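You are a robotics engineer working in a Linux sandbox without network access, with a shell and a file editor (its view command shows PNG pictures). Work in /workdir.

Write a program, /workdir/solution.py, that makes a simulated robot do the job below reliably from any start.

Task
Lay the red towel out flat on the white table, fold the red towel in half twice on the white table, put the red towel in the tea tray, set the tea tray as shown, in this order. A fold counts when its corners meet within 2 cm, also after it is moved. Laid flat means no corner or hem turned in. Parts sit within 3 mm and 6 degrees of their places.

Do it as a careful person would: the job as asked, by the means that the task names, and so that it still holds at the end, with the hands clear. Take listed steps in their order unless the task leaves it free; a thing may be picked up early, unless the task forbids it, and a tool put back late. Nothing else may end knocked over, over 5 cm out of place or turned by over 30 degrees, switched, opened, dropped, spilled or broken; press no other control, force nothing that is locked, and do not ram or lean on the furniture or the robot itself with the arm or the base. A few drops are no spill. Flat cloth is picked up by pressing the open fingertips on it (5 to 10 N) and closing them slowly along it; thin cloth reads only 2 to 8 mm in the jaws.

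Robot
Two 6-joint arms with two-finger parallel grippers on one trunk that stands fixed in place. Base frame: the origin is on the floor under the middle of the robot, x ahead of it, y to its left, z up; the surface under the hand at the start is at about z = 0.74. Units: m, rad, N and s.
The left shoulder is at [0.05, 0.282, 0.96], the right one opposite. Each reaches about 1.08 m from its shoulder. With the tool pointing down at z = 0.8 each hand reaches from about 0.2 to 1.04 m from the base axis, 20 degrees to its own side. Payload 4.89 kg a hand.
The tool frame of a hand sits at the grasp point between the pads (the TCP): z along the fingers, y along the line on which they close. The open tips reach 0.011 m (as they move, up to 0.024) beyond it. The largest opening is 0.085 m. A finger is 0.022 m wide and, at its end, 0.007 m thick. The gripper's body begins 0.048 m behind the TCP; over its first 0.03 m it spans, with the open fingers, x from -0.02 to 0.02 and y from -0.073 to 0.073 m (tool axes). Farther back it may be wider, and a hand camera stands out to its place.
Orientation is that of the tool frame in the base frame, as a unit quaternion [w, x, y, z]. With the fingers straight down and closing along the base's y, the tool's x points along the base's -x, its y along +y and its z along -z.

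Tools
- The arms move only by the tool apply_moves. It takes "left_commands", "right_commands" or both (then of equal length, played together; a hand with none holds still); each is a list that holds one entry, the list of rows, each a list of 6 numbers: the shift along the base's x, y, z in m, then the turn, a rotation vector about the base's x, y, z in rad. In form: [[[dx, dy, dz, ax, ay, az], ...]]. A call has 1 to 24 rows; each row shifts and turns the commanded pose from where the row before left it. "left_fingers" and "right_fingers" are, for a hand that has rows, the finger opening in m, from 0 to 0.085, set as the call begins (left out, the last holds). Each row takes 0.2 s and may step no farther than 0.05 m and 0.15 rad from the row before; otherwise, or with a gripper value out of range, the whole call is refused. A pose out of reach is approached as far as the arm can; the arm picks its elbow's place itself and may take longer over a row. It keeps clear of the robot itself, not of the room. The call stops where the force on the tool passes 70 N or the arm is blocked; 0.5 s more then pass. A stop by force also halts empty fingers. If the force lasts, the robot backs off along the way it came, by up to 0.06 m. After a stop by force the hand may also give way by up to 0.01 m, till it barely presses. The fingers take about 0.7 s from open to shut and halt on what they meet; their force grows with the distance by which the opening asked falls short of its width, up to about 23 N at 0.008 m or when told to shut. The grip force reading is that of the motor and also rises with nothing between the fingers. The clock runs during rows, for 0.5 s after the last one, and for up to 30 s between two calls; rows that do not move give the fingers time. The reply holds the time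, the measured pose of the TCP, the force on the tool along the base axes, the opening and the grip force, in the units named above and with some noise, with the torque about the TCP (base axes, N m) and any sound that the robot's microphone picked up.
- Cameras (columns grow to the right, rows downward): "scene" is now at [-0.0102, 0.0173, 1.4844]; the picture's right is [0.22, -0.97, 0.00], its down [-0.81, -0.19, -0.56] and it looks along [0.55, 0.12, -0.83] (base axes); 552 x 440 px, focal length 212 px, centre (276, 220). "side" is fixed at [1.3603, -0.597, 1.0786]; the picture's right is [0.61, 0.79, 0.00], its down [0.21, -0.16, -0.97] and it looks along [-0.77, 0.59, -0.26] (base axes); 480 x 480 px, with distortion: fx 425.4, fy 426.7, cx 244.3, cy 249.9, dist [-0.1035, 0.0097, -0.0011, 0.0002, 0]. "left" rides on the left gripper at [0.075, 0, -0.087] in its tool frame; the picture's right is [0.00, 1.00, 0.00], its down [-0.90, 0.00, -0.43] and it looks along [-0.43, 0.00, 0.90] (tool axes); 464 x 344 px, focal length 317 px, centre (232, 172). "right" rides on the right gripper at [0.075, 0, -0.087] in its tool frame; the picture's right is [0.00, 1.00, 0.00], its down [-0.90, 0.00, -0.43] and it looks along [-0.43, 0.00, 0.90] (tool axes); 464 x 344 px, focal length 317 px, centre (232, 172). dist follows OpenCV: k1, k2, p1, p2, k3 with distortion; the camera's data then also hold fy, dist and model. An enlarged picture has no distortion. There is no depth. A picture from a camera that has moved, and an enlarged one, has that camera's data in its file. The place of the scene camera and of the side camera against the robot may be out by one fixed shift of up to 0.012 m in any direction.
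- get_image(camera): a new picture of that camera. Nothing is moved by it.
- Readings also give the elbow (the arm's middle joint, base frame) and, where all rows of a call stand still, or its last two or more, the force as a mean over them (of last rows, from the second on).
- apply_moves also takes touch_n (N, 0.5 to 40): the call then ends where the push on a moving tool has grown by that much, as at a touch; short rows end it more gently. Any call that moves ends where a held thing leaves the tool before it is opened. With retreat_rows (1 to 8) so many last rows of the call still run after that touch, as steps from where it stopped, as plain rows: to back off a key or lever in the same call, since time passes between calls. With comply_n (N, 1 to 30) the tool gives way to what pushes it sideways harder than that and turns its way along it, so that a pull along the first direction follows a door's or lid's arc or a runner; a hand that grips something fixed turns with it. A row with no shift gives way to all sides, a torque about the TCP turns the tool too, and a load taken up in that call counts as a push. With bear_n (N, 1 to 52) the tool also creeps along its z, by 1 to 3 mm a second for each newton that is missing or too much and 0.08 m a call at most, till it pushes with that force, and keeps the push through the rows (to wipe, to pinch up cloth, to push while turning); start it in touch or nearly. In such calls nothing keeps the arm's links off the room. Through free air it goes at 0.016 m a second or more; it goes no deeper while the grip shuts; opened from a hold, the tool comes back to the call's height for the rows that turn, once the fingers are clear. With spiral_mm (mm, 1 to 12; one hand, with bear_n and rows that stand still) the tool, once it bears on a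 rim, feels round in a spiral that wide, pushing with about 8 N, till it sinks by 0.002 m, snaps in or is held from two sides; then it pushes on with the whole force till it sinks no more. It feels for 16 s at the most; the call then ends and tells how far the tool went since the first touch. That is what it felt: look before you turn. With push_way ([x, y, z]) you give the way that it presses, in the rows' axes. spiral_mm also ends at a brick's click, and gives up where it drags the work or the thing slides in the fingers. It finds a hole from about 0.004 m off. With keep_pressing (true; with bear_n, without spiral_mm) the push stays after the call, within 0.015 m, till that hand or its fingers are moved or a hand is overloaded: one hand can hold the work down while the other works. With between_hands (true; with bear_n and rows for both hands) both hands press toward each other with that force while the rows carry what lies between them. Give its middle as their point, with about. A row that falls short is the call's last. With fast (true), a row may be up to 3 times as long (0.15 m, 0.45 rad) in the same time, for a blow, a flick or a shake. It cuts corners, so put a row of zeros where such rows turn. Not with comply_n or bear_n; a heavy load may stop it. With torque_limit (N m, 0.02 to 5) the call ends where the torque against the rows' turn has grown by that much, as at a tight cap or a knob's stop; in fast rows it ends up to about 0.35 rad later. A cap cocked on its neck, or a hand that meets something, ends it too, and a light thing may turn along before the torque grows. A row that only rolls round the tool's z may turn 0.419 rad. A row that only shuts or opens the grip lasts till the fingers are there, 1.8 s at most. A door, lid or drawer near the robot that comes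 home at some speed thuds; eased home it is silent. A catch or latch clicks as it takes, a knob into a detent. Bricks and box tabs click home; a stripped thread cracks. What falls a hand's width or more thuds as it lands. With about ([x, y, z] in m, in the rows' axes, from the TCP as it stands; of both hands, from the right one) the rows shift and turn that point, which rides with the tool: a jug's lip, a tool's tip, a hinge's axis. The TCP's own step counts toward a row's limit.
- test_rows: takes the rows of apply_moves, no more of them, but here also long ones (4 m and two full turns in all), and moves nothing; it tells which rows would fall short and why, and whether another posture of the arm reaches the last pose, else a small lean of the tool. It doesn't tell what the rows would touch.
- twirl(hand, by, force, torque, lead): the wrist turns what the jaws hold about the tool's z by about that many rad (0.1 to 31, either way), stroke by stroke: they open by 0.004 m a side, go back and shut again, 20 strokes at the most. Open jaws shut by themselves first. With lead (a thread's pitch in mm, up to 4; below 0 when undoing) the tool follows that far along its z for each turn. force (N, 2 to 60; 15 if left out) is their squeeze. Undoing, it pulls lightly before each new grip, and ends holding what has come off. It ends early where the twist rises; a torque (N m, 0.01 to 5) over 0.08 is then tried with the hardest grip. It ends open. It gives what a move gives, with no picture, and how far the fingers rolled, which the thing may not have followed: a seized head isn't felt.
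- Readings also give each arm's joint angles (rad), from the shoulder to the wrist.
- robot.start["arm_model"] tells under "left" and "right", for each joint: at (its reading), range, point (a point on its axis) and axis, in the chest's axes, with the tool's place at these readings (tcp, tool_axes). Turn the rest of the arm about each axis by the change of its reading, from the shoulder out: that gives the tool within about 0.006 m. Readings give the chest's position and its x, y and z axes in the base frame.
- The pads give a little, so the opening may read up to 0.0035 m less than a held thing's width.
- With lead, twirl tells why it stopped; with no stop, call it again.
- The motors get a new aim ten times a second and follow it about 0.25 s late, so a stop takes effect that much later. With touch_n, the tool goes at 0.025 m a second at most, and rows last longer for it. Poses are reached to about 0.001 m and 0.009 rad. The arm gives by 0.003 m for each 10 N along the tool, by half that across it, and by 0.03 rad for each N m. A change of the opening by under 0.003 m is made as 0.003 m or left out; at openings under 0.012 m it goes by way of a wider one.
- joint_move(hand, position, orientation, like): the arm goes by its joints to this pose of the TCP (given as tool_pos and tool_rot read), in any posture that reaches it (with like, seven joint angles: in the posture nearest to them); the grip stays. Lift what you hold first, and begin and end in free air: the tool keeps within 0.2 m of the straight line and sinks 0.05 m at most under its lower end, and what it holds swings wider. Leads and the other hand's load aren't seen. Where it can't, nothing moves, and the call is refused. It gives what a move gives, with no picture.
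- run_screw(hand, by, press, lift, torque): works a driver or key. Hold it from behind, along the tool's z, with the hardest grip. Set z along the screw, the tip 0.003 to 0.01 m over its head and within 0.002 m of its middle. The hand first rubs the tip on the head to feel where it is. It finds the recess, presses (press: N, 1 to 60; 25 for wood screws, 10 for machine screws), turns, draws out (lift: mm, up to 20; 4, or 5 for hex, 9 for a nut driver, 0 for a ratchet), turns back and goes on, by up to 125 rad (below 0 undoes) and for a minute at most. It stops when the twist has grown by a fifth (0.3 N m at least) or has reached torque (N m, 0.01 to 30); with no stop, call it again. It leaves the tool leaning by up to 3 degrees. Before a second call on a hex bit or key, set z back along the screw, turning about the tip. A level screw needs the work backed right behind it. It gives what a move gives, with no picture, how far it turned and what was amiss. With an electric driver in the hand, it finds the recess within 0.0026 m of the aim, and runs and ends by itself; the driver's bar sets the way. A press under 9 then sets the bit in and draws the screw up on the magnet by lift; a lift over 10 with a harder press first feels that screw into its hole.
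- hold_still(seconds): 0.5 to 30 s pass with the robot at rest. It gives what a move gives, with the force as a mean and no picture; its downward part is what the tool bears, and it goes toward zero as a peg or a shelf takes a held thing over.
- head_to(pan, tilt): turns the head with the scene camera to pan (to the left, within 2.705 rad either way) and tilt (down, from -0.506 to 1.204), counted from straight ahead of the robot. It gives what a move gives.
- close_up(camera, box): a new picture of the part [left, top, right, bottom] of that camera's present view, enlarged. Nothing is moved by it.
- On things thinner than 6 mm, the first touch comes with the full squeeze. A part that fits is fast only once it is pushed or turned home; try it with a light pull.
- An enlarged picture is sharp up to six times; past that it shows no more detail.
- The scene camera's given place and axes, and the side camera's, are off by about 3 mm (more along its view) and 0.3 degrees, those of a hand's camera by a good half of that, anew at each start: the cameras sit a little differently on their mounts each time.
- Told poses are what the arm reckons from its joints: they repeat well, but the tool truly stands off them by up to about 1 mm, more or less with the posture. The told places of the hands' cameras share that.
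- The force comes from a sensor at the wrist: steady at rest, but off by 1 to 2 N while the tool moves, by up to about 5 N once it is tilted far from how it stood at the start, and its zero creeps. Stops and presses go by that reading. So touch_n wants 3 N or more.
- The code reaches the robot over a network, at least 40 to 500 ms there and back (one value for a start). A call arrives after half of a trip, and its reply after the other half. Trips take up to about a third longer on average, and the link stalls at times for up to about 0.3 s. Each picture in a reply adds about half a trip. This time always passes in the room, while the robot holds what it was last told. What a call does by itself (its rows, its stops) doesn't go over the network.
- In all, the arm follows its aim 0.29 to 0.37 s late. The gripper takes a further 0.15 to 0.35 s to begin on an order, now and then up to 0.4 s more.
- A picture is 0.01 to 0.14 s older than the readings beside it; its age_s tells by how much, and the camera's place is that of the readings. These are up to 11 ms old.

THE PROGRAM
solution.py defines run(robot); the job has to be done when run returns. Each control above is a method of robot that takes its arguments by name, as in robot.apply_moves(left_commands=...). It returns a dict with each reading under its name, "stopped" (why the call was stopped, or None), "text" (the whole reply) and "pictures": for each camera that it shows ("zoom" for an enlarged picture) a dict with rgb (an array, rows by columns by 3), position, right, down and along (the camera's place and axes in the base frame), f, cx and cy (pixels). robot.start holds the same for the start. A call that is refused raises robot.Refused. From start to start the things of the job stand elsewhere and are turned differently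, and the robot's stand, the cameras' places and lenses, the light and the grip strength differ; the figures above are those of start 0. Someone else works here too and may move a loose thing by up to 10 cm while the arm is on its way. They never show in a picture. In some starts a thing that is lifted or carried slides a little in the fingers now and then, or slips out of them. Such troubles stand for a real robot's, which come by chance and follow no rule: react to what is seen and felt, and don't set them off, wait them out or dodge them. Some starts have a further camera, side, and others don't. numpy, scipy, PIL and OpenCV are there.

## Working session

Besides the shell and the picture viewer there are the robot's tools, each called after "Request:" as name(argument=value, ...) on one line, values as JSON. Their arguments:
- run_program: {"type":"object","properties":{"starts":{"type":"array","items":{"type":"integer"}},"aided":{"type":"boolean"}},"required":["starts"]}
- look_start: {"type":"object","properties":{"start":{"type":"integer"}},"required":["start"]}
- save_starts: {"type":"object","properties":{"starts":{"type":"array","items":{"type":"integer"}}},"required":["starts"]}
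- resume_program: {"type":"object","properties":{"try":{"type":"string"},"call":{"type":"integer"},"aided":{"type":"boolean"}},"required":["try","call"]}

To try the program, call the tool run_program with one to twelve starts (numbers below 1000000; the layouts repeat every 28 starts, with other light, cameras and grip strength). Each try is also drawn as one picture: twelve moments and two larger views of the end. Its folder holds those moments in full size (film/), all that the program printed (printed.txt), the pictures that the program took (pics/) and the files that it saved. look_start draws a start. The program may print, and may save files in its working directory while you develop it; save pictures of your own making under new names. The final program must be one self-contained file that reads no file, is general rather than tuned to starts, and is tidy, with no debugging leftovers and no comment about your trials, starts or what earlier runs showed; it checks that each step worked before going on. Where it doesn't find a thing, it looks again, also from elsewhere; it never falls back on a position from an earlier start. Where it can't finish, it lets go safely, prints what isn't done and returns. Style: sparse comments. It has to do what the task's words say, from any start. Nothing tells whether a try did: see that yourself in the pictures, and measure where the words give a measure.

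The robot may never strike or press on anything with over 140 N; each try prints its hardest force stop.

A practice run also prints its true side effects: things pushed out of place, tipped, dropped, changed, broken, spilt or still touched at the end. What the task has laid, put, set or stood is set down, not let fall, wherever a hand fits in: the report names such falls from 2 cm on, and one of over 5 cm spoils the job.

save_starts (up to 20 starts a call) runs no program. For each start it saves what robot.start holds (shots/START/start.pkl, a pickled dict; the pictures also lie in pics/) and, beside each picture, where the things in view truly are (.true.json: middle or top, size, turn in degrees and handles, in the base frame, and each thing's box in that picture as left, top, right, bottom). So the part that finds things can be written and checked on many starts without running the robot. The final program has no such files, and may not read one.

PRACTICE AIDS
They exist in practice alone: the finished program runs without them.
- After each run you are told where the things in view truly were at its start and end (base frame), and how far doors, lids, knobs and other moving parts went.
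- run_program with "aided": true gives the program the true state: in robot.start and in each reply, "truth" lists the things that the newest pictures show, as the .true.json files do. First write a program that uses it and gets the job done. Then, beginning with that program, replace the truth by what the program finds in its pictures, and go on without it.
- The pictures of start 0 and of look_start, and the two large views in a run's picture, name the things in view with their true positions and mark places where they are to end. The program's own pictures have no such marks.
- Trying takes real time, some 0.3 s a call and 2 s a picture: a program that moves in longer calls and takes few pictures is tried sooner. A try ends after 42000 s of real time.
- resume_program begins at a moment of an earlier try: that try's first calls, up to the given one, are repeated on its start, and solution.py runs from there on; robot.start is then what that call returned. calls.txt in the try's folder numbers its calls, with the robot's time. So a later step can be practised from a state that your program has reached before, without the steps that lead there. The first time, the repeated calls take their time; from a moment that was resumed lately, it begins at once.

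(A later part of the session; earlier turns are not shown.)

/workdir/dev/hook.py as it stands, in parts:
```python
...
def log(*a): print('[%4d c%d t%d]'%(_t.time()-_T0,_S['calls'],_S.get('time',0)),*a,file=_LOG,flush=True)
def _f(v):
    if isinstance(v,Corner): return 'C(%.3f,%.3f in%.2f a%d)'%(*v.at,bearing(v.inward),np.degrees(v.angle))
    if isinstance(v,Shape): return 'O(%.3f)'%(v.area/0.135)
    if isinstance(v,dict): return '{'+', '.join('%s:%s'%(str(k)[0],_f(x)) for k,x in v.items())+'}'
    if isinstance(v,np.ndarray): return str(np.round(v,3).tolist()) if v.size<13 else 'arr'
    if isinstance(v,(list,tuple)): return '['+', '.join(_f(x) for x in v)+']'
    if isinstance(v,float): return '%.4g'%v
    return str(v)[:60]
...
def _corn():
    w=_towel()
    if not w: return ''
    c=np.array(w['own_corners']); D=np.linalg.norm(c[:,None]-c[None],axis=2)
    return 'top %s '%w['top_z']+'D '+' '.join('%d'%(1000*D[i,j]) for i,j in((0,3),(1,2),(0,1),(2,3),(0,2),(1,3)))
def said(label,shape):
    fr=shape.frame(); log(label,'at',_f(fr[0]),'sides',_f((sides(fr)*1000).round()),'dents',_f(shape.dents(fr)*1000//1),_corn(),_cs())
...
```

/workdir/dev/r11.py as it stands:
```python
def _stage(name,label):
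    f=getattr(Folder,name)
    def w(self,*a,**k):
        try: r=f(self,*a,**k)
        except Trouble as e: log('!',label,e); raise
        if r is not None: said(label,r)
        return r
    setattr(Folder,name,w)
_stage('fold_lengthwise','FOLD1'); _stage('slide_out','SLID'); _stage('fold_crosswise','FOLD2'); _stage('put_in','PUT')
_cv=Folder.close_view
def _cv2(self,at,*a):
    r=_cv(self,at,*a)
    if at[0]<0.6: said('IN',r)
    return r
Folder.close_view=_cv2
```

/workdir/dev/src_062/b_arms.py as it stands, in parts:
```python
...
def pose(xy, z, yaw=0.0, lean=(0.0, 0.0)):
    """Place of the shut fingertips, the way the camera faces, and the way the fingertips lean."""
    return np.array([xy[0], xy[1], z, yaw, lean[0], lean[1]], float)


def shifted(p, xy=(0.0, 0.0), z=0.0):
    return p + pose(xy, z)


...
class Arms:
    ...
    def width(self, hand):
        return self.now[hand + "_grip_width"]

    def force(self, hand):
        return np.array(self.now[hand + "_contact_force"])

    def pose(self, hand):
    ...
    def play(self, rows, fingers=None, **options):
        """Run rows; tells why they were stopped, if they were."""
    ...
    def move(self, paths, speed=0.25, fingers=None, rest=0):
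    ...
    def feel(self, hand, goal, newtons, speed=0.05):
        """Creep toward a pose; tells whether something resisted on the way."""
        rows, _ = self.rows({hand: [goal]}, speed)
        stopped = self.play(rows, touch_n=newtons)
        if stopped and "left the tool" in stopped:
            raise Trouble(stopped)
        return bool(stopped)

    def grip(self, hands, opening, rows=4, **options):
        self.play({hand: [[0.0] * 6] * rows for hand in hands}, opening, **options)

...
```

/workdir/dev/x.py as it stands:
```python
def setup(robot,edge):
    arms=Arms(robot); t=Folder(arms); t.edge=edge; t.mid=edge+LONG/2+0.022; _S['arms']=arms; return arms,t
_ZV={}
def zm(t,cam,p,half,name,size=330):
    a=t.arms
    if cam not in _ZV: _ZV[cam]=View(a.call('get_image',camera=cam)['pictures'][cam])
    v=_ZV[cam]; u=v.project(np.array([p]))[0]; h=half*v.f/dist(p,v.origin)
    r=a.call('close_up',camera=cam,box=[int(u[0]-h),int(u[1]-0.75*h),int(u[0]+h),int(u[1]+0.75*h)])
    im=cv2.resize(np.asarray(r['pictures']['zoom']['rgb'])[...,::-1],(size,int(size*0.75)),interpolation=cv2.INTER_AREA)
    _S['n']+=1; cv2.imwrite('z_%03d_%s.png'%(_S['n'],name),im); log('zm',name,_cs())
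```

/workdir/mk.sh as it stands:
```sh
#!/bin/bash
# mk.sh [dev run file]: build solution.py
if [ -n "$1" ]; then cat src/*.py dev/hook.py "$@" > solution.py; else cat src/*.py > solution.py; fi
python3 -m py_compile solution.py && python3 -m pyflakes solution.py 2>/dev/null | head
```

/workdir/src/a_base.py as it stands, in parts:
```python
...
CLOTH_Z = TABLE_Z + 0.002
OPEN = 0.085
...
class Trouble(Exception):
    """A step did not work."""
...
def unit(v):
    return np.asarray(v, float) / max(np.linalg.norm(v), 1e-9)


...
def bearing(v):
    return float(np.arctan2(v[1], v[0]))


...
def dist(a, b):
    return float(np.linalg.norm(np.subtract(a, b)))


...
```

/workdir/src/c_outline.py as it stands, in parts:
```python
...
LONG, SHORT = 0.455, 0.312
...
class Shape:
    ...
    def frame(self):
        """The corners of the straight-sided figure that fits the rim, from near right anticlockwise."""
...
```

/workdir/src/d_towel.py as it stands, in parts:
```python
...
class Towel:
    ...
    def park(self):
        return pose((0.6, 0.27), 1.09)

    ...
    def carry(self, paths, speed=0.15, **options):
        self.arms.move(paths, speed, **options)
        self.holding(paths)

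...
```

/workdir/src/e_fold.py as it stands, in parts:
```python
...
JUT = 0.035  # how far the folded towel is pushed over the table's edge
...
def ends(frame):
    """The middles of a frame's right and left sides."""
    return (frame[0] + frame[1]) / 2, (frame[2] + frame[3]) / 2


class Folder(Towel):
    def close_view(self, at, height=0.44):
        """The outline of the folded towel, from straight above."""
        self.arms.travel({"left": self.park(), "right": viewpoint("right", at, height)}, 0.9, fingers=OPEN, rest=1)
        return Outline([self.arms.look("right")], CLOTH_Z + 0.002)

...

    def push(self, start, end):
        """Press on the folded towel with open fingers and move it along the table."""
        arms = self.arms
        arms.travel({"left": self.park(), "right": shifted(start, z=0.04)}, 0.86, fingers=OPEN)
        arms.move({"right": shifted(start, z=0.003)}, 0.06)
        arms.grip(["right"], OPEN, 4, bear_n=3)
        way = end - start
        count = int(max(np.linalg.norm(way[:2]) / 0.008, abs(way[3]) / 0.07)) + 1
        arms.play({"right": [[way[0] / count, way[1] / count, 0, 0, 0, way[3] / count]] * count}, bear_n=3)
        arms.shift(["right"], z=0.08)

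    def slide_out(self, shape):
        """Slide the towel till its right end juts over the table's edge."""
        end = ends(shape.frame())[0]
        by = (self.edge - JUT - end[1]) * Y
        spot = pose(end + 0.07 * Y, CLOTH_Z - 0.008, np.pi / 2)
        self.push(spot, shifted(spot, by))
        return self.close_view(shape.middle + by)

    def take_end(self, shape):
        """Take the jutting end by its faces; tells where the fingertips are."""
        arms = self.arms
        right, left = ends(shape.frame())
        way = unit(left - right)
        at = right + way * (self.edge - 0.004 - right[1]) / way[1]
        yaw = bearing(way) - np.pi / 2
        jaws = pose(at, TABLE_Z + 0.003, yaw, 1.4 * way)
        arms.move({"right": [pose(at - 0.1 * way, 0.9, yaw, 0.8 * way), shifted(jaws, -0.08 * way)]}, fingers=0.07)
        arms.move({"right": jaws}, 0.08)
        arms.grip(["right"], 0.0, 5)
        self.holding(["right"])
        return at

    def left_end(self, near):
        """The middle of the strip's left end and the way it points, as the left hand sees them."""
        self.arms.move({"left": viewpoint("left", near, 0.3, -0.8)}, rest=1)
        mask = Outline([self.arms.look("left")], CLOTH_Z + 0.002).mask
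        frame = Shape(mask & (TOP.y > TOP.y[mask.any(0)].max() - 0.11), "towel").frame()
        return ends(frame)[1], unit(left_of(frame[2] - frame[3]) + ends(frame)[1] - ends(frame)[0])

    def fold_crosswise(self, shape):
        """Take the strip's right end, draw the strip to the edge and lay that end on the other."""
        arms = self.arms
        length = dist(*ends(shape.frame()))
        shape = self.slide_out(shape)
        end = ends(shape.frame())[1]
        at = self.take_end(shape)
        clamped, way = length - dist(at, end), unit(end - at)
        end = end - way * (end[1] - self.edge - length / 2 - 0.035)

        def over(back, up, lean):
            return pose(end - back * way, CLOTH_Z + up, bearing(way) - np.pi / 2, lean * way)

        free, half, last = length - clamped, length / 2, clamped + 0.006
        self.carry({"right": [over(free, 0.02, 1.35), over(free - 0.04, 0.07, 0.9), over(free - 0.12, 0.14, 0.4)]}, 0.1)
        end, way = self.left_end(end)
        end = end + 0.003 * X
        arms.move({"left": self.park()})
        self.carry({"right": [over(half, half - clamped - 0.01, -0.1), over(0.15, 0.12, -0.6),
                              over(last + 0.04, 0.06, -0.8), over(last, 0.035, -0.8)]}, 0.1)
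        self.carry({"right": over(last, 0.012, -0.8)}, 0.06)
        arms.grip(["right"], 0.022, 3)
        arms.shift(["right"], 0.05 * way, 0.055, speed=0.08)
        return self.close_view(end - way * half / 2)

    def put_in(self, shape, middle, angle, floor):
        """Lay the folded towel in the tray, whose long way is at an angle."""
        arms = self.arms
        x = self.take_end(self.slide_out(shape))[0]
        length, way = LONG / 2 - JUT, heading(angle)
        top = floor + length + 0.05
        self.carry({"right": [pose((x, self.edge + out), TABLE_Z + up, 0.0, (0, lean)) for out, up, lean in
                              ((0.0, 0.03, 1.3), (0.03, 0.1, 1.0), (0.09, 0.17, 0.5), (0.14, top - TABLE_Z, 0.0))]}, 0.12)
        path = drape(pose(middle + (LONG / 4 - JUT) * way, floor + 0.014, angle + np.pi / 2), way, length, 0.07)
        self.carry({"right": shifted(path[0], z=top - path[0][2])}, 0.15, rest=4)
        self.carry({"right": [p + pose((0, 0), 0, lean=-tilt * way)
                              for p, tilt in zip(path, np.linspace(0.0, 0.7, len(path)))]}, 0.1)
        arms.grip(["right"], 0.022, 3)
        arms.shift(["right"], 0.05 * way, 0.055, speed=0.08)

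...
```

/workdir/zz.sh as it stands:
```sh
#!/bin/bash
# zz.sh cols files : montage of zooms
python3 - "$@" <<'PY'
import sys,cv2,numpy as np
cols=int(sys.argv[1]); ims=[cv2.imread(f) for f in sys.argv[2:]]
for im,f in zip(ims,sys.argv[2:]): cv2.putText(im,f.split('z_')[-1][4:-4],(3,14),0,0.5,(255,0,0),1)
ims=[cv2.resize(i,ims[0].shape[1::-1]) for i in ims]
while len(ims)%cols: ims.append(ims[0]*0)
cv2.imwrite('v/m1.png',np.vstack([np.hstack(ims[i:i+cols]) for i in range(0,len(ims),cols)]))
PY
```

```bash
cd /workdir; sed -n 1,47p dev/e_fold_old.txt; grep -E "\] FOLD |\] IN |\] END|\] FOLD2" runs/0[345]*/log.txt | sed -E 's/runs\///; s/\/log.txt:\[[^]]*\]//; s/_start/_/; s/at \[[^]]*\] sides//; s/\.0//g; s/ \([-0-9,]*\)//g; s/dents \[[^]]*\]//; s/, /,/g' | awk '{print}' | cut -c1-90 | tail -50
```

```text
# ---------------------------------------------------------------- folding

Fold = namedtuple("Fold", "opening newtons deep wide")  # the pinch, and the size of the outcome
FOLDS = (Fold(0.042, 8, LONG / 2, SHORT), Fold(0.075, 5, SHORT / 2, LONG / 2))
JUT = 0.035  # how far the folded towel is pushed over the table's edge


class Folder(Towel):
    def bar(self, middle, angle, half, z, tilt=0.0):
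        """Poses at the two ends of a crease that runs from the right hand to the left one at an angle."""
        way = heading(angle)
        apart = {"left": 0.3 * max(0.0, -way[0]) + 0.05, "right": 0.05}
        return {hand: eased(hand, pose(middle + SIDE[hand] * half * way, z, angle - np.pi,
                                       -tilt * left_of(way) - SIDE[hand] * apart[hand] * way), X)
                for hand in HANDS}

    def carry_bar(self, steps, speed, **options):
        self.carry({hand: [step[hand] for step in steps] for hand in HANDS}, speed, **options)

    def fold(self, shape, how):
        """Pinch up the line between the middles of the near and far sides, and lay the two halves down as one."""
        arms, frame = self.arms, shape.frame()
        near, far = (frame[0] + frame[3]) / 2, (frame[1] + frame[2]) / 2
        middle, angle, half = (near + far) / 2, bearing(far - near) + np.pi, dist(near, far) / 2 - 0.022
        spots = self.bar(middle, angle, half, CLOTH_Z)
        arms.travel({hand: shifted(p, z=0.1) for hand, p in spots.items()}, 0.9, fingers=how.opening)
        for more in (0, 2, 4):
            for hand in self.pinch(spots, how.opening, how.newtons + more):
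                del spots[hand]
            if not spots:
                break
        else:
            raise Trouble("the crease could not be pinched")
        length = how.deep - how.opening / 2
        top = CLOTH_Z + length + 0.03
        end = np.array([self.near + how.opening / 2, self.edge + 0.025 + how.wide / 2])
        path = drape(pose(end, CLOTH_Z + 0.013), -X, length, 0.06)
        self.carry_bar([self.bar(middle, angle, half, z) for z in np.linspace(CLOTH_Z + 0.03, top, 3)], 0.12)
        self.carry_bar([self.bar(middle + s * (path[0][:2] - middle), angle + s * (np.pi / 2 - angle), half,
                                 top, 0.35 * s) for s in np.linspace(0.2, 1, 5)], 0.12, rest=4)
        self.carry_bar([self.bar(p[:2], np.pi / 2, half, p[2], tilt)
                        for p, tilt in zip(path, np.linspace(0.35, 0.6, len(path)))], 0.12)
        arms.grip(HANDS, 0.02, 3)
        arms.shift(HANDS, -0.035 * X, 0.05, speed=0.1)
        return self.close_view(end + 0.5 * length * X)
035_7 END the towel does not lie flat
035_8 END the towel does not lie flat
044_8 END the towel slipped out of the fingers
046_100 END the towel does not lie flat
046_101 FOLD  [149,317,151,316]  top 0.755 D 5 8 314 317 321 310
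046_101 END stopped in row 19 (left hand): the force on the tool passed its limit at 92 N 
046_102 END the towel does not lie flat
046_103 END the towel does not lie flat
046_104 FOLD  [147,317,143,316]  top 0.763 D 18 13 315 314 322 307
046_104 END the left hand fell short
046_105 FOLD  [144,321,146,318]  top 0.757 D 7 7 317 316 322 311
046_105 END the left hand fell short
046_106 END the towel does not lie flat
046_107 END the towel does not lie flat
046_108 FOLD  [146,313,150,309]  top 0.757 D 15 6 315 316 318 313
046_108 END the left hand fell short
046_109 FOLD  [142,314,143,312]  top 0.758 D 17 10 316 316 322 310
046_109 END the left hand fell short
051_100 FOLD  [223,314,227,314]  top 0.754 D 8 3 316 316 318 314
051_100 FOLD  [163,230,146,226]  top 0.767 D 8 15 12 18 25 9
051_100 IN  [222,151,226,153]  top 0.771 D 9 14 11 16 25 5
051_102 FOLD  [244,330,221,311]  top 0.759 D 41 19 314 315 301 329
051_102 FOLD  [226,265,169,232]  top 0.78 D 116 146 6 62 148 117
051_102 IN  [256,145,267,187]  top 0.797 D 306 48 236 60 249 77
051_103 FOLD  [223,318,220,310]  top 0.751 D 10 10 316 311 320 307
051_103 FOLD  [153,225,148,222]  top 0.759 D 23 9 10 16 14 13
051_103 IN  [225,155,223,152]  top 0.774 D 33 17 10 35 24 25
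051_106 END the left hand fell short
051_107 FOLD  [226,316,225,316]  top 0.759 D 8 10 316 317 322 311
051_107 FOLD  [154,238,144,232]  top 0.764 D 11 4 18 8 19 7
051_107 IN  [231,145,245,151]  top 0.776 D 17 2 24 7 24 8
051_109 END the towel does not lie flat
051_110 END the towel does not lie flat
051_111 FOLD  [223,314,224,309]  top 0.759 D 3 13 316 316 317 315
051_111 FOLD  [168,229,150,227]  top 0.762 D 7 23 13 25 32 11
051_111 IN  [228,160,229,147]  top 0.763 D 6 23 12 28 35 6
051_113 END the towel does not lie flat
051_114 FOLD  [227,336,224,307]  top 0.77 D 18 28 318 314 332 300
051_114 FOLD  [156,255,137,234]  top 0.773 D 9 26 41 17 20 37
051_114 IN  [230,162,225,154]  top 0.783 D 12 22 40 28 20 45
053_100 FOLD  [195,266,185,232]  top 0.783 D 91 238 23 155 247 84
054_100 FOLD  [156,459,153,450]  top 0.754 D 456 459 2 3 459 456
055_100 FOLD  [156,459,153,450]  top 0.754 D 456 459 2 3 459 456
055_100 FOLD  [156,230,154,230]  top 0.758 D 8 12 2 5 13 7
055_100 IN  [225,153,231,150]  top 0.764 D 7 19 14 3 5 21
056_100 FOLD  [156,230,154,230]  top 0.758 D 8 12 2 5 13 7
056_100 IN  [222,147,223,156]  top 0.764 D 15 52 55 8 13 51
057_100 FOLD  [155,230,153,230]  top 0.758 D 8 12 2 5 13 7
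057_100 IN  [227,154,230,159]  top 0.762 D 11 13 4 1 10 13
058_2 END a glass holder is not in its place
```

```bash
cd /workdir; cat > dev/r15.py <<'E'
def run(robot):
    arms,t=setup(robot,EDGE)
    shape=t.close_view(np.array([0.81,EDGE+0.2])); said('SLID',shape)
    length=LONG; end=ends(shape.frame())[1]
    _e=ends
    globals()['ends']=lambda f:tuple(p+OFF*X for p in _e(f))
    end=end+OFF*X; at=t.take_end(shape); log('w',arms.width('right'))
    clamped,way=length-dist(at,end),unit(end-at)
    end=end-way*(end[1]-t.edge-length/2-0.035)
    def over(back,up,lean,dx=0.0,roll=0.0):
        return pose(end-back*way+dx*X,CLOTH_Z+up,bearing(way)-np.pi/2-dx/0.2,lean*way+roll*X)
    free,half,last=length-clamped,length/2,clamped+0.006
    t.carry({"right":[over(free,0.02,1.35),over(free-0.04,0.07,0.9),over(free-0.12,0.14,0.4)]},0.1)
    end,way=t.left_end(end); end=end+0.003*X; arms.move({"left":t.park()}); log('clamped',clamped)
    top=over(half,half-clamped-0.01,-0.1)
    V={'base':[(0.15,0.12,-0.6),(last+0.04,0.06,-0.8),(last,0.035,-0.8),(last,0.012,-0.8)],
       'side':[(0.15,0.12,-0.6,0.03),(last+0.02,0.075,-0.8,0.055),(last+0.005,0.045,-0.8,0.04),(last,0.012,-0.8,0)],
       'flat':[(0.15,0.12,-0.7),(last+0.02,0.07,-1.1),(last+0.005,0.035,-1.15),(last,0.012,-1.15)],
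       'steep':[(0.15,0.12,-0.1),(last+0.02,0.07,-0.2),(last+0.005,0.035,-0.3),(last,0.012,-0.4)]}
    for n in TRIALS:
        v=[over(*w) for w in V[n]]
        t.carry({'right':[top]+v[:2]},0.1); zm(t,CAM,(*(end-0.07*way),0.78),0.12,n+'1',260)
        t.carry({'right':v[2]},0.1); zm(t,CAM,(*(end-0.07*way),0.78),0.12,n+'2',260)
        t.carry({'right':v[3]},0.06); zm(t,CAM,(*(end-0.07*way),0.78),0.12,n+'3',260); log(n,_corn())
        t.carry({'right':[over(0.15,0.12,-0.6),top]},0.1)
EDGE=-0.281; OFF=0.0; TRIALS=['base','side','flat','steep']; CAM='side'
E
./mk.sh dev/r11.py dev/x.py dev/r15.py; for s in 141 142 143 138; do ls runs/066_start$s/pics | grep -c side; done; grep -E "^15[5-9] " runs/066_start141/calls.txt
```

```text
2
2
2
2
155 388.9 s apply_moves
156 389.2 s get_image
157 393.1 s apply_moves
158 395.0 s apply_moves
159 397.7 s apply_moves
```

Request:
resume_program(try="066_start141", call=156, aided=true)

```text
start 141: the program ran to its end; ended at 460 s after 38 calls; force stops 0; side effects: tt towel is still touched; picture: runs/067_start141/film.png
truly, at the start (base frame, m): red towel middle [0.93, -0.049, 0.768], its own corners [[0.955, -0.044, 0.741], [1.036, -0.049, 0.741], [0.87, -0.022, 0.755], [0.772, -0.105, 0.743]], 17% lying open; white table top [0.87, 0.085, 0.74], turned 0.0 degrees; tea tray top [0.395, -0.138, 0.744], turned 0.0 degrees; glass holder middle [0.262, 0.101, 0.755], turned 26.0 degrees; gold-rimmed tea glass middle [0.239, 0.189, 0.78], turned -7.0 degrees; glass holder middle [0.365, 0.111, 0.755], turned 13.0 degrees; gold-rimmed tea glass middle [0.326, 0.189, 0.78], turned -16.0 degrees; glass holder middle [0.444, 0.1, 0.755], turned 1.0 degrees; gold-rimmed tea glass middle [0.447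, 0.19, 0.78], turned 50.0 degrees; sugar shaker middle [0.519, 0.099, 0.772], turned -3.0 degrees; tea tray leaflet middle [0.44, 0.344, 0.873], turned 0.0 degrees; upholstery button middle [0.52, 0.5, 0.806], turned 90.0 degrees; upholstery button middle [0.52, 0.545, 0.806], turned 90.0 degrees; button press lever middle [0.375, 0.582, 1.125], turned to -0.0 degrees (shut 0.0, open 80.0); button press ram middle [0.36, 0.55, 0.896], slid to 0.0 (shut 0.0, open 0.042); fixings tray middle [0.66, 0.57, 0.82], turned 90.0 degrees
truly, at the end (base frame, m): red towel middle [0.811, -0.199, 0.796], its own corners [[0.885, -0.032, 0.741], [0.882, -0.03, 0.741], [0.844, -0.22, 0.95], [0.808, -0.259, 0.918]], 28% lying open; white table top [0.87, 0.085, 0.74], turned 0.0 degrees; tea tray top [0.395, -0.138, 0.744], turned 0.0 degrees; glass holder middle [0.262, 0.101, 0.755], turned 26.0 degrees; gold-rimmed tea glass middle [0.239, 0.189, 0.78], turned -7.0 degrees; glass holder middle [0.365, 0.111, 0.755], turned 13.0 degrees; gold-rimmed tea glass middle [0.326, 0.189, 0.78], turned -16.0 degrees; glass holder middle [0.444, 0.1, 0.755], turned 1.0 degrees; gold-rimmed tea glass middle [0.447, 0.19, 0.78], turned 50.0 degrees; sugar shaker middle [0.519, 0.099, 0.772], turned -3.0 degrees; tea tray leaflet middle [0.44, 0.344, 0.873], turned 0.0 degrees; button press lever middle [0.375, 0.582, 1.125], turned to -0.0 degrees (shut 0.0, open 80.0); upholstery button middle [0.52, 0.5, 0.806], turned 90.0 degrees; upholstery button middle [0.52, 0.545, 0.806], turned 90.0 degrees; button press ram middle [0.36, 0.55, 0.896], slid to 0.0 (shut 0.0, open 0.042); fixings tray middle [0.66, 0.57, 0.82], turned 90.0 degrees
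truly, parts that move: button press lever turns from 0 (shut) to 80 (open) degrees: -0 at the start, -0 to -0 on the way, -0 at the end; button press ram slides from 0 (shut) to 42 (open) mm: 0 at the start, 0 to 0 on the way, 0 at the end
```

```bash
cd /workdir; grep -E "zm|clamped|\] w " runs/067_start141/log.txt | cut -d']' -f2- | cut -c1-100; ./zz.sh 6 runs/067_start141/z_*.png
```

```text
 w 0.0025
 clamped 0.006527105629134888
 zm base1 (884,-32,1) (880,-30,1) (847,-66,28) (817,-74,8)
 zm base2 (884,-32,1) (880,-30,1) (847,-33,5) (802,-49,8)
 zm base3 (884,-32,1) (880,-30,1) (859,-35,5) (804,-48,4)
 zm side1 (884,-32,1) (880,-30,1) (903,-49,56) (886,-46,34)
 zm side2 (884,-32,1) (880,-30,1) (892,-41,24) (871,-47,5)
 zm side3 (884,-32,2) (880,-29,1) (874,-30,8) (862,-55,4)
 zm flat1 (883,-32,1) (880,-30,1) (850,-41,43) (818,-66,23)
 zm flat2 (883,-32,1) (880,-30,1) (860,-37,16) (830,-55,7)
 zm flat3 (885,-32,1) (882,-30,1) (869,-34,7) (833,-52,4)
 zm steep1 (885,-32,1) (882,-30,1) (859,-40,50) (814,-71,24)
 zm steep2 (885,-32,1) (882,-30,1) (861,-36,13) (827,-51,7)
 zm steep3 (886,-32,2) (882,-30,1) (864,-37,4) (828,-50,5)
```

View /workdir/v/m1.png

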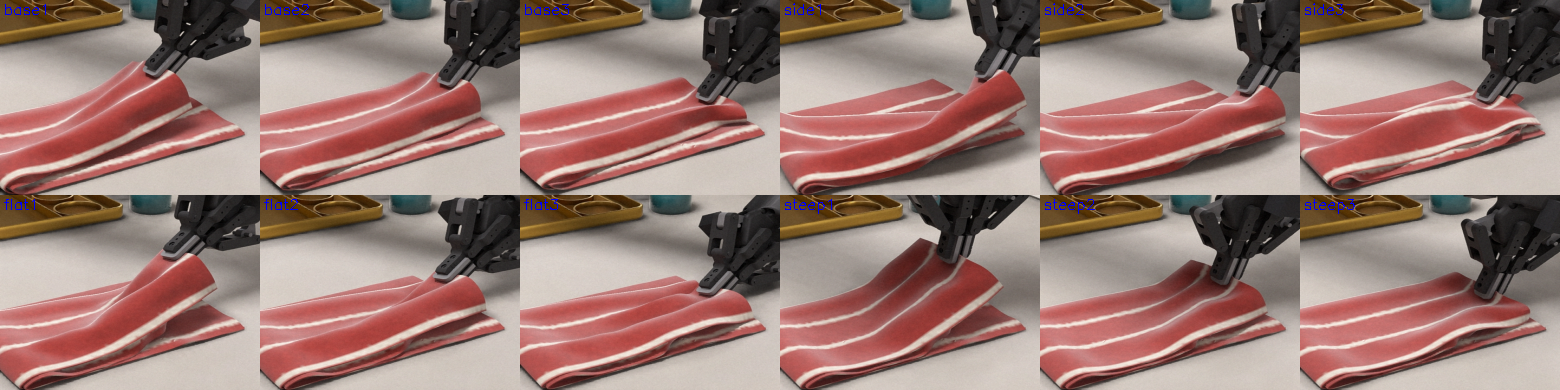

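```bash
cd /workdir; python3 - <<'E'
s=open('src/e_fold.py').read()
a=s.index("    def slide_out(self"); b=s.index("    def take_end(self")
s=s[:a]+'''    def slide_out(self, shape, length):
        """Slide the towel till its right end juts over the table's edge."""
        for _ in range(4):
            right, left = ends(shape.frame())
            by = (self.edge - JUT + length - left[1]) * Y
            if abs(by[1]) < 0.006:
                return shape
            spot = pose((right[0], self.edge + 0.035 - min(by[1], 0.0)), CLOTH_Z - 0.008, np.pi / 2)
            self.push(spot, shifted(spot, by))
            shape = self.close_view(shape.middle + by)
        raise Trouble("the towel does not slide to the table's edge")

'''+s[b:]
s=s.replace("shape = self.slide_out(shape)\n","shape = self.slide_out(shape, length)\n").replace("self.take_end(self.slide_out(shape))","self.take_end(self.slide_out(shape, dist(*ends(shape.frame()))))")
open('src/e_fold.py','w').write(s)
s=open('dev/r15.py').read()
s=s.replace("    length=LONG; end=","    shape=t.slide_out(shape,LONG)\n    length=LONG; end=")
s=s.replace("def run(robot):\n",'''_pl=Arms.play
def _pl2(self,rows,fingers=None,**o):
    r=_pl(self,rows,fingers,**o)
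    if o.get('bear_n')==3: log('bear',_f(self.pose('right')[:3]),_f(self.force('right')),r)
    return r
Arms.play=_pl2
def run(robot):
''')
s=s.replace("OFF=0.0; TRIALS=['base','side','flat','steep']","OFF=0.035; TRIALS=['base','flat','steep','base']")
open('dev/r15.py','w').write(s)
E
./mk.sh dev/r11.py dev/x.py dev/r15.py
```

```text
(no output)
```

Request:
resume_program(try="066_start141", call=156, aided=true)

```text
start 141: the program crashed; ended at 451 s after 30 calls; force stops 0; side effects: none; picture: runs/068_start141/film.png
truly, at the start (base frame, m): red towel middle [0.93, -0.049, 0.768], its own corners [[0.955, -0.044, 0.741], [1.036, -0.049, 0.741], [0.87, -0.022, 0.755], [0.772, -0.105, 0.743]], 17% lying open; white table top [0.87, 0.085, 0.74], turned 0.0 degrees; tea tray top [0.395, -0.138, 0.744], turned 0.0 degrees; glass holder middle [0.262, 0.101, 0.755], turned 26.0 degrees; gold-rimmed tea glass middle [0.239, 0.189, 0.78], turned -7.0 degrees; glass holder middle [0.365, 0.111, 0.755], turned 13.0 degrees; gold-rimmed tea glass middle [0.326, 0.189, 0.78], turned -16.0 degrees; glass holder middle [0.444, 0.1, 0.755], turned 1.0 degrees; gold-rimmed tea glass middle [0.447, 0.19, 0.78], turned 50.0 degrees; sugar shaker middle [0.519, 0.099, 0.772], turned -3.0 degrees; tea tray leaflet middle [0.44, 0.344, 0.873], turned 0.0 degrees; upholstery button middle [0.52, 0.5, 0.806], turned 90.0 degrees; upholstery button middle [0.52, 0.545, 0.806], turned 90.0 degrees; button press lever middle [0.375, 0.582, 1.125], turned to -0.0 degrees (shut 0.0, open 80.0); button press ram middle [0.36, 0.55, 0.896], slid to 0.0 (shut 0.0, open 0.042); fixings tray middle [0.66, 0.57, 0.82], turned 90.0 degrees
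truly, at the end (base frame, m): red towel middle [0.811, -0.07, 0.742], its own corners [[0.884, 0.158, 0.741], [0.879, 0.161, 0.741], [0.884, -0.297, 0.74], [0.888, -0.295, 0.74]], 51% lying open; white table top [0.87, 0.085, 0.74], turned 0.0 degrees; tea tray top [0.395, -0.138, 0.744], turned 0.0 degrees; glass holder middle [0.262, 0.101, 0.755], turned 26.0 degrees; gold-rimmed tea glass middle [0.239, 0.189, 0.78], turned -7.0 degrees; glass holder middle [0.365, 0.111, 0.755], turned 13.0 degrees; gold-rimmed tea glass middle [0.326, 0.189, 0.78], turned -16.0 degrees; glass holder middle [0.444, 0.1, 0.755], turned 1.0 degrees; gold-rimmed tea glass middle [0.447, 0.19, 0.78], turned 50.0 degrees; sugar shaker middle [0.519, 0.099, 0.772], turned -3.0 degrees; tea tray leaflet middle [0.44, 0.344, 0.873], turned 0.0 degrees; button press lever middle [0.375, 0.582, 1.125], turned to -0.0 degrees (shut 0.0, open 80.0); upholstery button middle [0.52, 0.5, 0.806], turned 90.0 degrees; hex nut middle [0.64, 0.544, 0.809], turned 90.0 degrees; hex nut middle [0.686, 0.545, 0.809], turned 92.0 degrees; upholstery button middle [0.52, 0.545, 0.806], turned 90.0 degrees
truly, parts that move: button press lever turns from 0 (shut) to 80 (open) degrees: -0 at the start, -0 to -0 on the way, -0 at the end; button press ram slides from 0 (shut) to 42 (open) mm: 0 at the start, 0 to 0 on the way, 0 at the end
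Traceback (most recent call last):
  File "solution.py", line 1520, in run
    shape=t.slide_out(shape,LONG)
  File "solution.py", line 1489, in w
    try: r=f(self,*a,**k)
           ~^^^^^^^^^^^^^
  File "solution.py", line 814, in slide_out
    raise Trouble("the towel does not slide to the table's edge")
<run_path>.Trouble: the towel does not slide to the table's edge
```

```bash
cd /workdir; grep -E "zm|clamped|\] w |bear|SLID" runs/068_start141/log.txt | cut -d']' -f2- | cut -c1-160; ./zz.sh 6 runs/068_start141/z_*.png
```

```text
 SLID at [0.735, -0.298] sides [157.0, 456.0, 154.0, 463.0] dents [1.0, 2.0, 4.0, 1.0] top 0.752 D 454 457 4 4 455 456 (884,162,1) (880,164,1) (885,-293,1) (889
 bear [0.813, -0.222, 0.732] [-0.1, -0.2, 0.7] None
 bear [0.813, -0.246, 0.729] [0.1, 0.5, 1.0] None
 bear [0.812, -0.224, 0.733] [0.2, -0.3, 0.5] None
 bear [0.813, -0.246, 0.73] [-0.1, 0.0, 0.2] None
 bear [0.812, -0.224, 0.733] [0.0, 0.3, 0.5] None
 bear [0.811, -0.245, 0.73] [-0.3, -0.1, 0.5] None
 bear [0.813, -0.224, 0.732] [-0.4, -0.3, 0.7] None
 bear [0.812, -0.245, 0.73] [-0.5, 0.2, 0.6] None
 ! SLID the towel does not slide to the table's edge[ WARN:0@0.007] global loadsave.cpp:275 findDecoder imread_('runs/068_start141/z_*.png'): can't open/read file: check file path/integrity
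Traceback (most recent call last):
  File "<stdin>", line 4, in <module>
AttributeError: 'NoneType' object has no attribute 'shape'
```

View /workdir/v/m1.png

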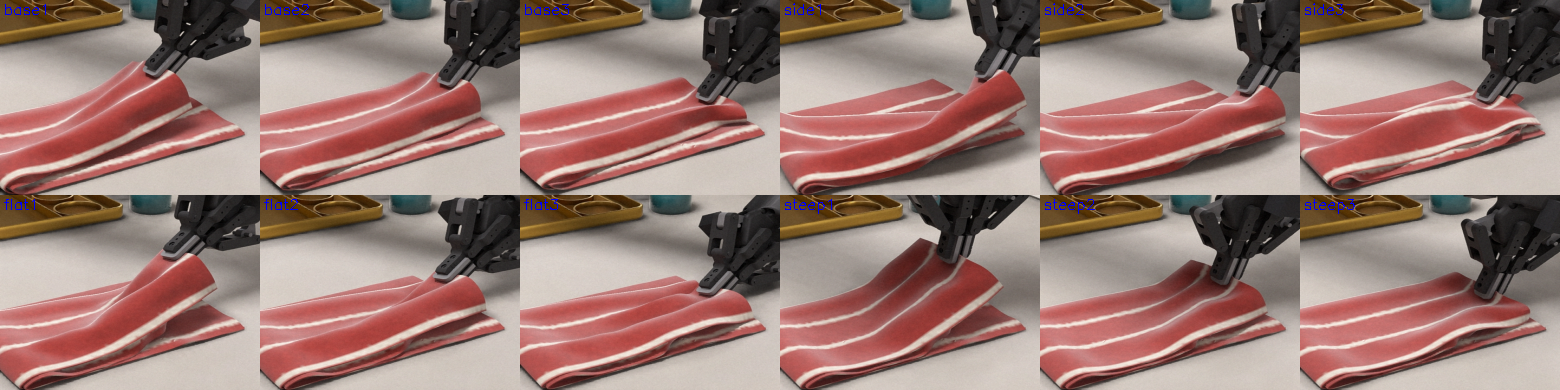

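```bash
cd /workdir; python3 - <<'E'
s=open('src/e_fold.py').read()
s=s.replace('''        arms.move({"right": shifted(start, z=0.003)}, 0.06)
        arms.grip(["right"], OPEN, 4, bear_n=3)
        way = end - start
        count = int(max(np.linalg.norm(way[:2]) / 0.008, abs(way[3]) / 0.07)) + 1
        arms.play({"right": [[way[0] / count, way[1] / count, 0, 0, 0, way[3] / count]] * count}, bear_n=3)
''','''        arms.feel("right", shifted(start, z=-0.012), 3)
        arms.grip(["right"], OPEN, 3, bear_n=4)
        count = int(np.linalg.norm(by) / 0.008) + 1
        arms.play({"right": [[*(by / count), 0, 0, 0, 0]] * count}, bear_n=4)
''').replace("def push(self, start, end):","def push(self, start, by):").replace('''"right": shifted(start, z=0.04)}, 0.86''','''"right": shifted(start, z=0.02)}, 0.86''').replace("self.push(spot, shifted(spot, by))","self.push(spot, by)")
open('src/e_fold.py','w').write(s)
E
sed -i "s/o.get('bear_n')==3/o.get('bear_n')==4/" dev/r15.py; ./mk.sh dev/r11.py dev/x.py dev/r15.py
```

```text
(no output)
```

Request:
resume_program(try="066_start141", call=156, aided=true)

```text
start 141: the program ran to its end; ended at 475 s after 45 calls; force stops 0; side effects: tt towel is still touched; picture: runs/069_start141/film.png
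truly, at the start (base frame, m): red towel middle [0.93, -0.049, 0.768], its own corners [[0.955, -0.044, 0.741], [1.036, -0.049, 0.741], [0.87, -0.022, 0.755], [0.772, -0.105, 0.743]], 17% lying open; white table top [0.87, 0.085, 0.74], turned 0.0 degrees; tea tray top [0.395, -0.138, 0.744], turned 0.0 degrees; glass holder middle [0.262, 0.101, 0.755], turned 26.0 degrees; gold-rimmed tea glass middle [0.239, 0.189, 0.78], turned -7.0 degrees; glass holder middle [0.365, 0.111, 0.755], turned 13.0 degrees; gold-rimmed tea glass middle [0.326, 0.189, 0.78], turned -16.0 degrees; glass holder middle [0.444, 0.1, 0.755], turned 1.0 degrees; gold-rimmed tea glass middle [0.447, 0.19, 0.78], turned 50.0 degrees; sugar shaker middle [0.519, 0.099, 0.772], turned -3.0 degrees; tea tray leaflet middle [0.44, 0.344, 0.873], turned 0.0 degrees; upholstery button middle [0.52, 0.5, 0.806], turned 90.0 degrees; upholstery button middle [0.52, 0.545, 0.806], turned 90.0 degrees; button press lever middle [0.375, 0.582, 1.125], turned to -0.0 degrees (shut 0.0, open 80.0); button press ram middle [0.36, 0.55, 0.896], slid to 0.0 (shut 0.0, open 0.042); fixings tray middle [0.66, 0.57, 0.82], turned 90.0 degrees
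truly, at the end (base frame, m): red towel middle [0.836, -0.179, 0.776], its own corners [[0.896, -0.015, 0.741], [0.89, -0.009, 0.741], [0.947, -0.237, 0.744], [0.878, -0.254, 0.945]], 31% lying open; white table top [0.87, 0.085, 0.74], turned 0.0 degrees; tea tray top [0.395, -0.138, 0.744], turned 0.0 degrees; glass holder middle [0.262, 0.101, 0.755], turned 26.0 degrees; gold-rimmed tea glass middle [0.239, 0.189, 0.78], turned -7.0 degrees; glass holder middle [0.365, 0.111, 0.755], turned 13.0 degrees; gold-rimmed tea glass middle [0.326, 0.189, 0.78], turned -16.0 degrees; glass holder middle [0.444, 0.1, 0.755], turned 1.0 degrees; gold-rimmed tea glass middle [0.447, 0.19, 0.78], turned 50.0 degrees; sugar shaker middle [0.519, 0.099, 0.772], turned -3.0 degrees; tea tray leaflet middle [0.44, 0.344, 0.873], turned 0.0 degrees; button press lever middle [0.375, 0.582, 1.125], turned to -0.0 degrees (shut 0.0, open 80.0); upholstery button middle [0.52, 0.5, 0.806], turned 90.0 degrees; upholstery button middle [0.52, 0.545, 0.806], turned 90.0 degrees; button press ram middle [0.36, 0.55, 0.896], slid to 0.0 (shut 0.0, open 0.042); fixings tray middle [0.66, 0.57, 0.82], turned 90.0 degrees
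truly, parts that move: button press lever turns from 0 (shut) to 80 (open) degrees: -0 at the start, -0 to -0 on the way, -0 at the end; button press ram slides from 0 (shut) to 42 (open) mm: 0 at the start, 0 to 0 on the way, 0 at the end
```

```bash
cd /workdir; grep -E "zm|clamped|\] w |bear|SLID" runs/069_start141/log.txt | cut -d']' -f2- | cut -c1-170; ./zz.sh 6 runs/069_start141/z_*.png
```

```text
 SLID at [0.735, -0.298] sides [157.0, 456.0, 154.0, 462.0] dents [1.0, 1.0, 4.0, 1.0] top 0.752 D 454 457 4 4 455 456 (884,162,1) (880,164,1) (885,-293,1) (889,-292,2)
 bear [0.814, -0.222, 0.729] [-1.3, -1.0, 4.5] None
 bear [0.813, -0.245, 0.729] [-0.1, 1.0, 2.7] None
 SLID at [0.734, -0.288] sides [157.0, 428.0, 154.0, 428.0] dents [1.0, 1.0, 4.0, 0.0] top 0.752 D 442 441 4 8 438 445 (883,138,1) (879,141,1) (884,-300,-27) (888,-304,-2
 w 0.0025
 clamped 0.029996186593895635
 zm base1 (896,-15,1) (890,-9,1) (942,-274,1) (873,-87,88)
 zm base2 (896,-15,1) (890,-9,1) (944,-243,1) (871,-48,64)
 zm base3 (896,-15,1) (890,-9,1) (944,-243,1) (871,-47,40)
 zm flat1 (896,-15,1) (890,-9,1) (947,-245,1) (868,-67,96)
 zm flat2 (896,-15,1) (890,-9,1) (947,-242,1) (865,-47,64)
 zm flat3 (896,-15,1) (890,-9,1) (947,-241,1) (865,-41,41)
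 zm steep1 (896,-15,1) (890,-9,1) (947,-240,1) (876,-81,89)
 zm steep2 (896,-15,1) (890,-9,1) (947,-240,1) (877,-64,58)
 zm steep3 (896,-15,1) (890,-9,1) (947,-240,1) (876,-56,36)
 zm base1 (896,-15,1) (890,-9,1) (945,-265,1) (872,-90,86)
 zm base2 (896,-15,1) (890,-9,1) (947,-238,1) (871,-49,63)
 zm base3 (896,-15,1) (890,-9,1) (947,-238,1) (871,-50,39)
```

View /workdir/v/m1.png

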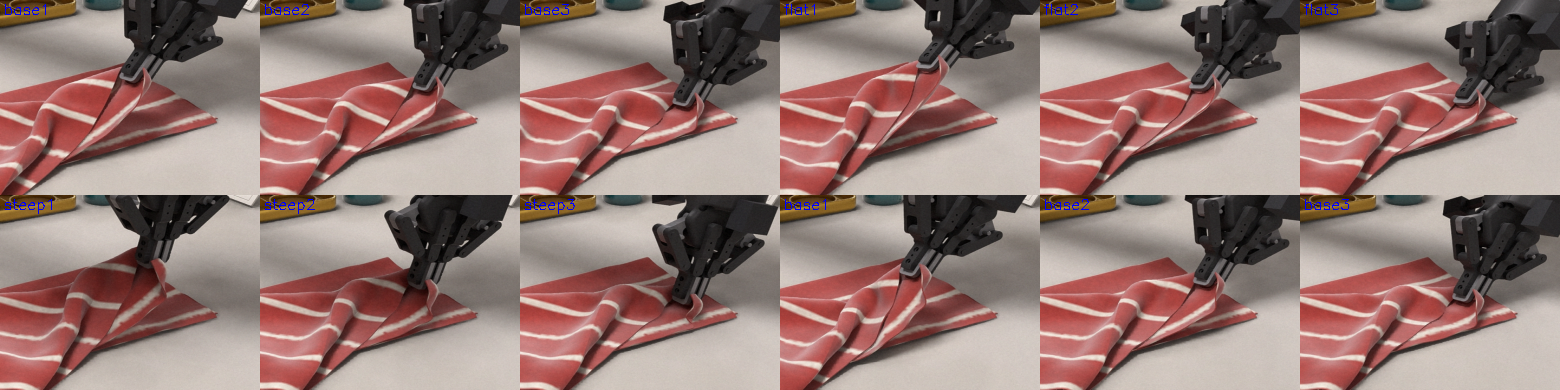

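```bash
cd /workdir; sed -i 's/^JUT = 0.035 /JUT = 0.022 /; s/if abs(by\[1\]) < 0.006:/if abs(by[1]) < 0.004:/; s/self.edge - 0.004 - right/self.edge - 0.003 - right/' src/e_fold.py; sed -i 's/OFF=0.035/OFF=0.038/' dev/r15.py; ./mk.sh dev/r11.py dev/x.py dev/r15.py; cat > rr.sh <<'E'
#!/bin/bash
d=$(ls -d runs/* | tail -1); grep -E "zm|clamped|\] w |bear|SLID|FOLD|IN |! " $d/log.txt | cut -d']' -f2- | sed -E 's/ at \[[^]]*\] sides//; s/\.0([],])/\1/g; s/, /,/g' | cut -c1-170; ./zz.sh ${1:-6} $d/z_*.png
E
chmod +x rr.sh
```

```text
(no output)
```

Request:
resume_program(try="066_start141", call=156, aided=true)

```text
start 141: the program ran to its end; ended at 473 s after 45 calls; force stops 0; side effects: tt towel is still touched; picture: runs/070_start141/film.png
truly, at the start (base frame, m): red towel middle [0.93, -0.049, 0.768], its own corners [[0.955, -0.044, 0.741], [1.036, -0.049, 0.741], [0.87, -0.022, 0.755], [0.772, -0.105, 0.743]], 17% lying open; white table top [0.87, 0.085, 0.74], turned 0.0 degrees; tea tray top [0.395, -0.138, 0.744], turned 0.0 degrees; glass holder middle [0.262, 0.101, 0.755], turned 26.0 degrees; gold-rimmed tea glass middle [0.239, 0.189, 0.78], turned -7.0 degrees; glass holder middle [0.365, 0.111, 0.755], turned 13.0 degrees; gold-rimmed tea glass middle [0.326, 0.189, 0.78], turned -16.0 degrees; glass holder middle [0.444, 0.1, 0.755], turned 1.0 degrees; gold-rimmed tea glass middle [0.447, 0.19, 0.78], turned 50.0 degrees; sugar shaker middle [0.519, 0.099, 0.772], turned -3.0 degrees; tea tray leaflet middle [0.44, 0.344, 0.873], turned 0.0 degrees; upholstery button middle [0.52, 0.5, 0.806], turned 90.0 degrees; upholstery button middle [0.52, 0.545, 0.806], turned 90.0 degrees; button press lever middle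 [0.375, 0.582, 1.125], turned to -0.0 degrees (shut 0.0, open 80.0); button press ram middle [0.36, 0.55, 0.896], slid to 0.0 (shut 0.0, open 0.042); fixings tray middle [0.66, 0.57, 0.82], turned 90.0 degrees
truly, at the end (base frame, m): red towel middle [0.826, -0.195, 0.793], its own corners [[0.893, -0.027, 0.741], [0.889, -0.024, 0.741], [0.894, -0.255, 0.96], [0.9, -0.25, 0.957]], 28% lying open; white table top [0.87, 0.085, 0.74], turned 0.0 degrees; tea tray top [0.395, -0.138, 0.744], turned 0.0 degrees; glass holder middle [0.262, 0.101, 0.755], turned 26.0 degrees; gold-rimmed tea glass middle [0.239, 0.189, 0.78], turned -7.0 degrees; glass holder middle [0.365, 0.111, 0.755], turned 13.0 degrees; gold-rimmed tea glass middle [0.326, 0.189, 0.78], turned -16.0 degrees; glass holder middle [0.444, 0.1, 0.755], turned 1.0 degrees; gold-rimmed tea glass middle [0.447, 0.19, 0.78], turned 50.0 degrees; sugar shaker middle [0.519, 0.099, 0.772], turned -3.0 degrees; tea tray leaflet middle [0.44, 0.344, 0.873], turned 0.0 degrees; button press lever middle [0.375, 0.582, 1.125], turned to -0.0 degrees (shut 0.0, open 80.0); upholstery button middle [0.52, 0.5, 0.806], turned 90.0 degrees; upholstery button middle [0.52, 0.545, 0.806], turned 90.0 degrees; button press ram middle [0.36, 0.55, 0.896], slid to 0.0 (shut 0.0, open 0.042); fixings tray middle [0.66, 0.57, 0.82], turned 90.0 degrees
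truly, parts that move: button press lever turns from 0 (shut) to 80 (open) degrees: -0 at the start, -0 to -0 on the way, -0 at the end; button press ram slides from 0 (shut) to 42 (open) mm: 0 at the start, 0 to 0 on the way, 0 at the end
```

```bash
cd /workdir; ./rr.sh
```

```text
 SLID [157,456,154,462] dents [1,1,4,1] top 0.752 D 454 457 4 4 455 456 (884,162,1) (880,164,1) (885,-293,1) (889,-292,2)
 bear [0.813,-0.235,0.729] [-1.5,-0.6,4.3] None
 bear [0.813,-0.245,0.729] [-0.1,1.2,4.4] None
 SLID [156,452,155,453] dents [0,2,4,1] top 0.752 D 453 454 4 7 452 455 (883,152,1) (879,154,1) (885,-300,-9) (889,-301,-3)
 w 0.0025
 clamped 0.017451452643950927
 zm base1 (894,-26,1) (890,-23,1) (886,-78,83) (892,-80,81)
 zm base2 (894,-26,1) (890,-23,1) (885,-39,60) (891,-40,57)
 zm base3 (894,-26,1) (890,-23,1) (885,-37,36) (891,-38,33)
 zm flat1 (894,-26,1) (890,-23,1) (881,-55,95) (889,-57,92)
 zm flat2 (894,-26,1) (890,-23,1) (879,-37,62) (886,-40,61)
 zm flat3 (892,-27,1) (889,-24,2) (880,-32,36) (887,-34,35)
 zm steep1 (893,-26,1) (889,-23,1) (890,-70,90) (896,-67,86)
 zm steep2 (893,-26,1) (889,-24,1) (890,-53,56) (896,-49,51)
 zm steep3 (893,-27,1) (889,-24,1) (889,-47,34) (894,-41,28)
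 zm base1 (893,-27,1) (889,-24,1) (886,-79,82) (892,-78,78)
 zm base2 (893,-27,1) (889,-24,1) (885,-39,59) (892,-39,56)
 zm base3 (893,-27,1) (889,-24,1) (884,-39,36) (891,-35,31)
```

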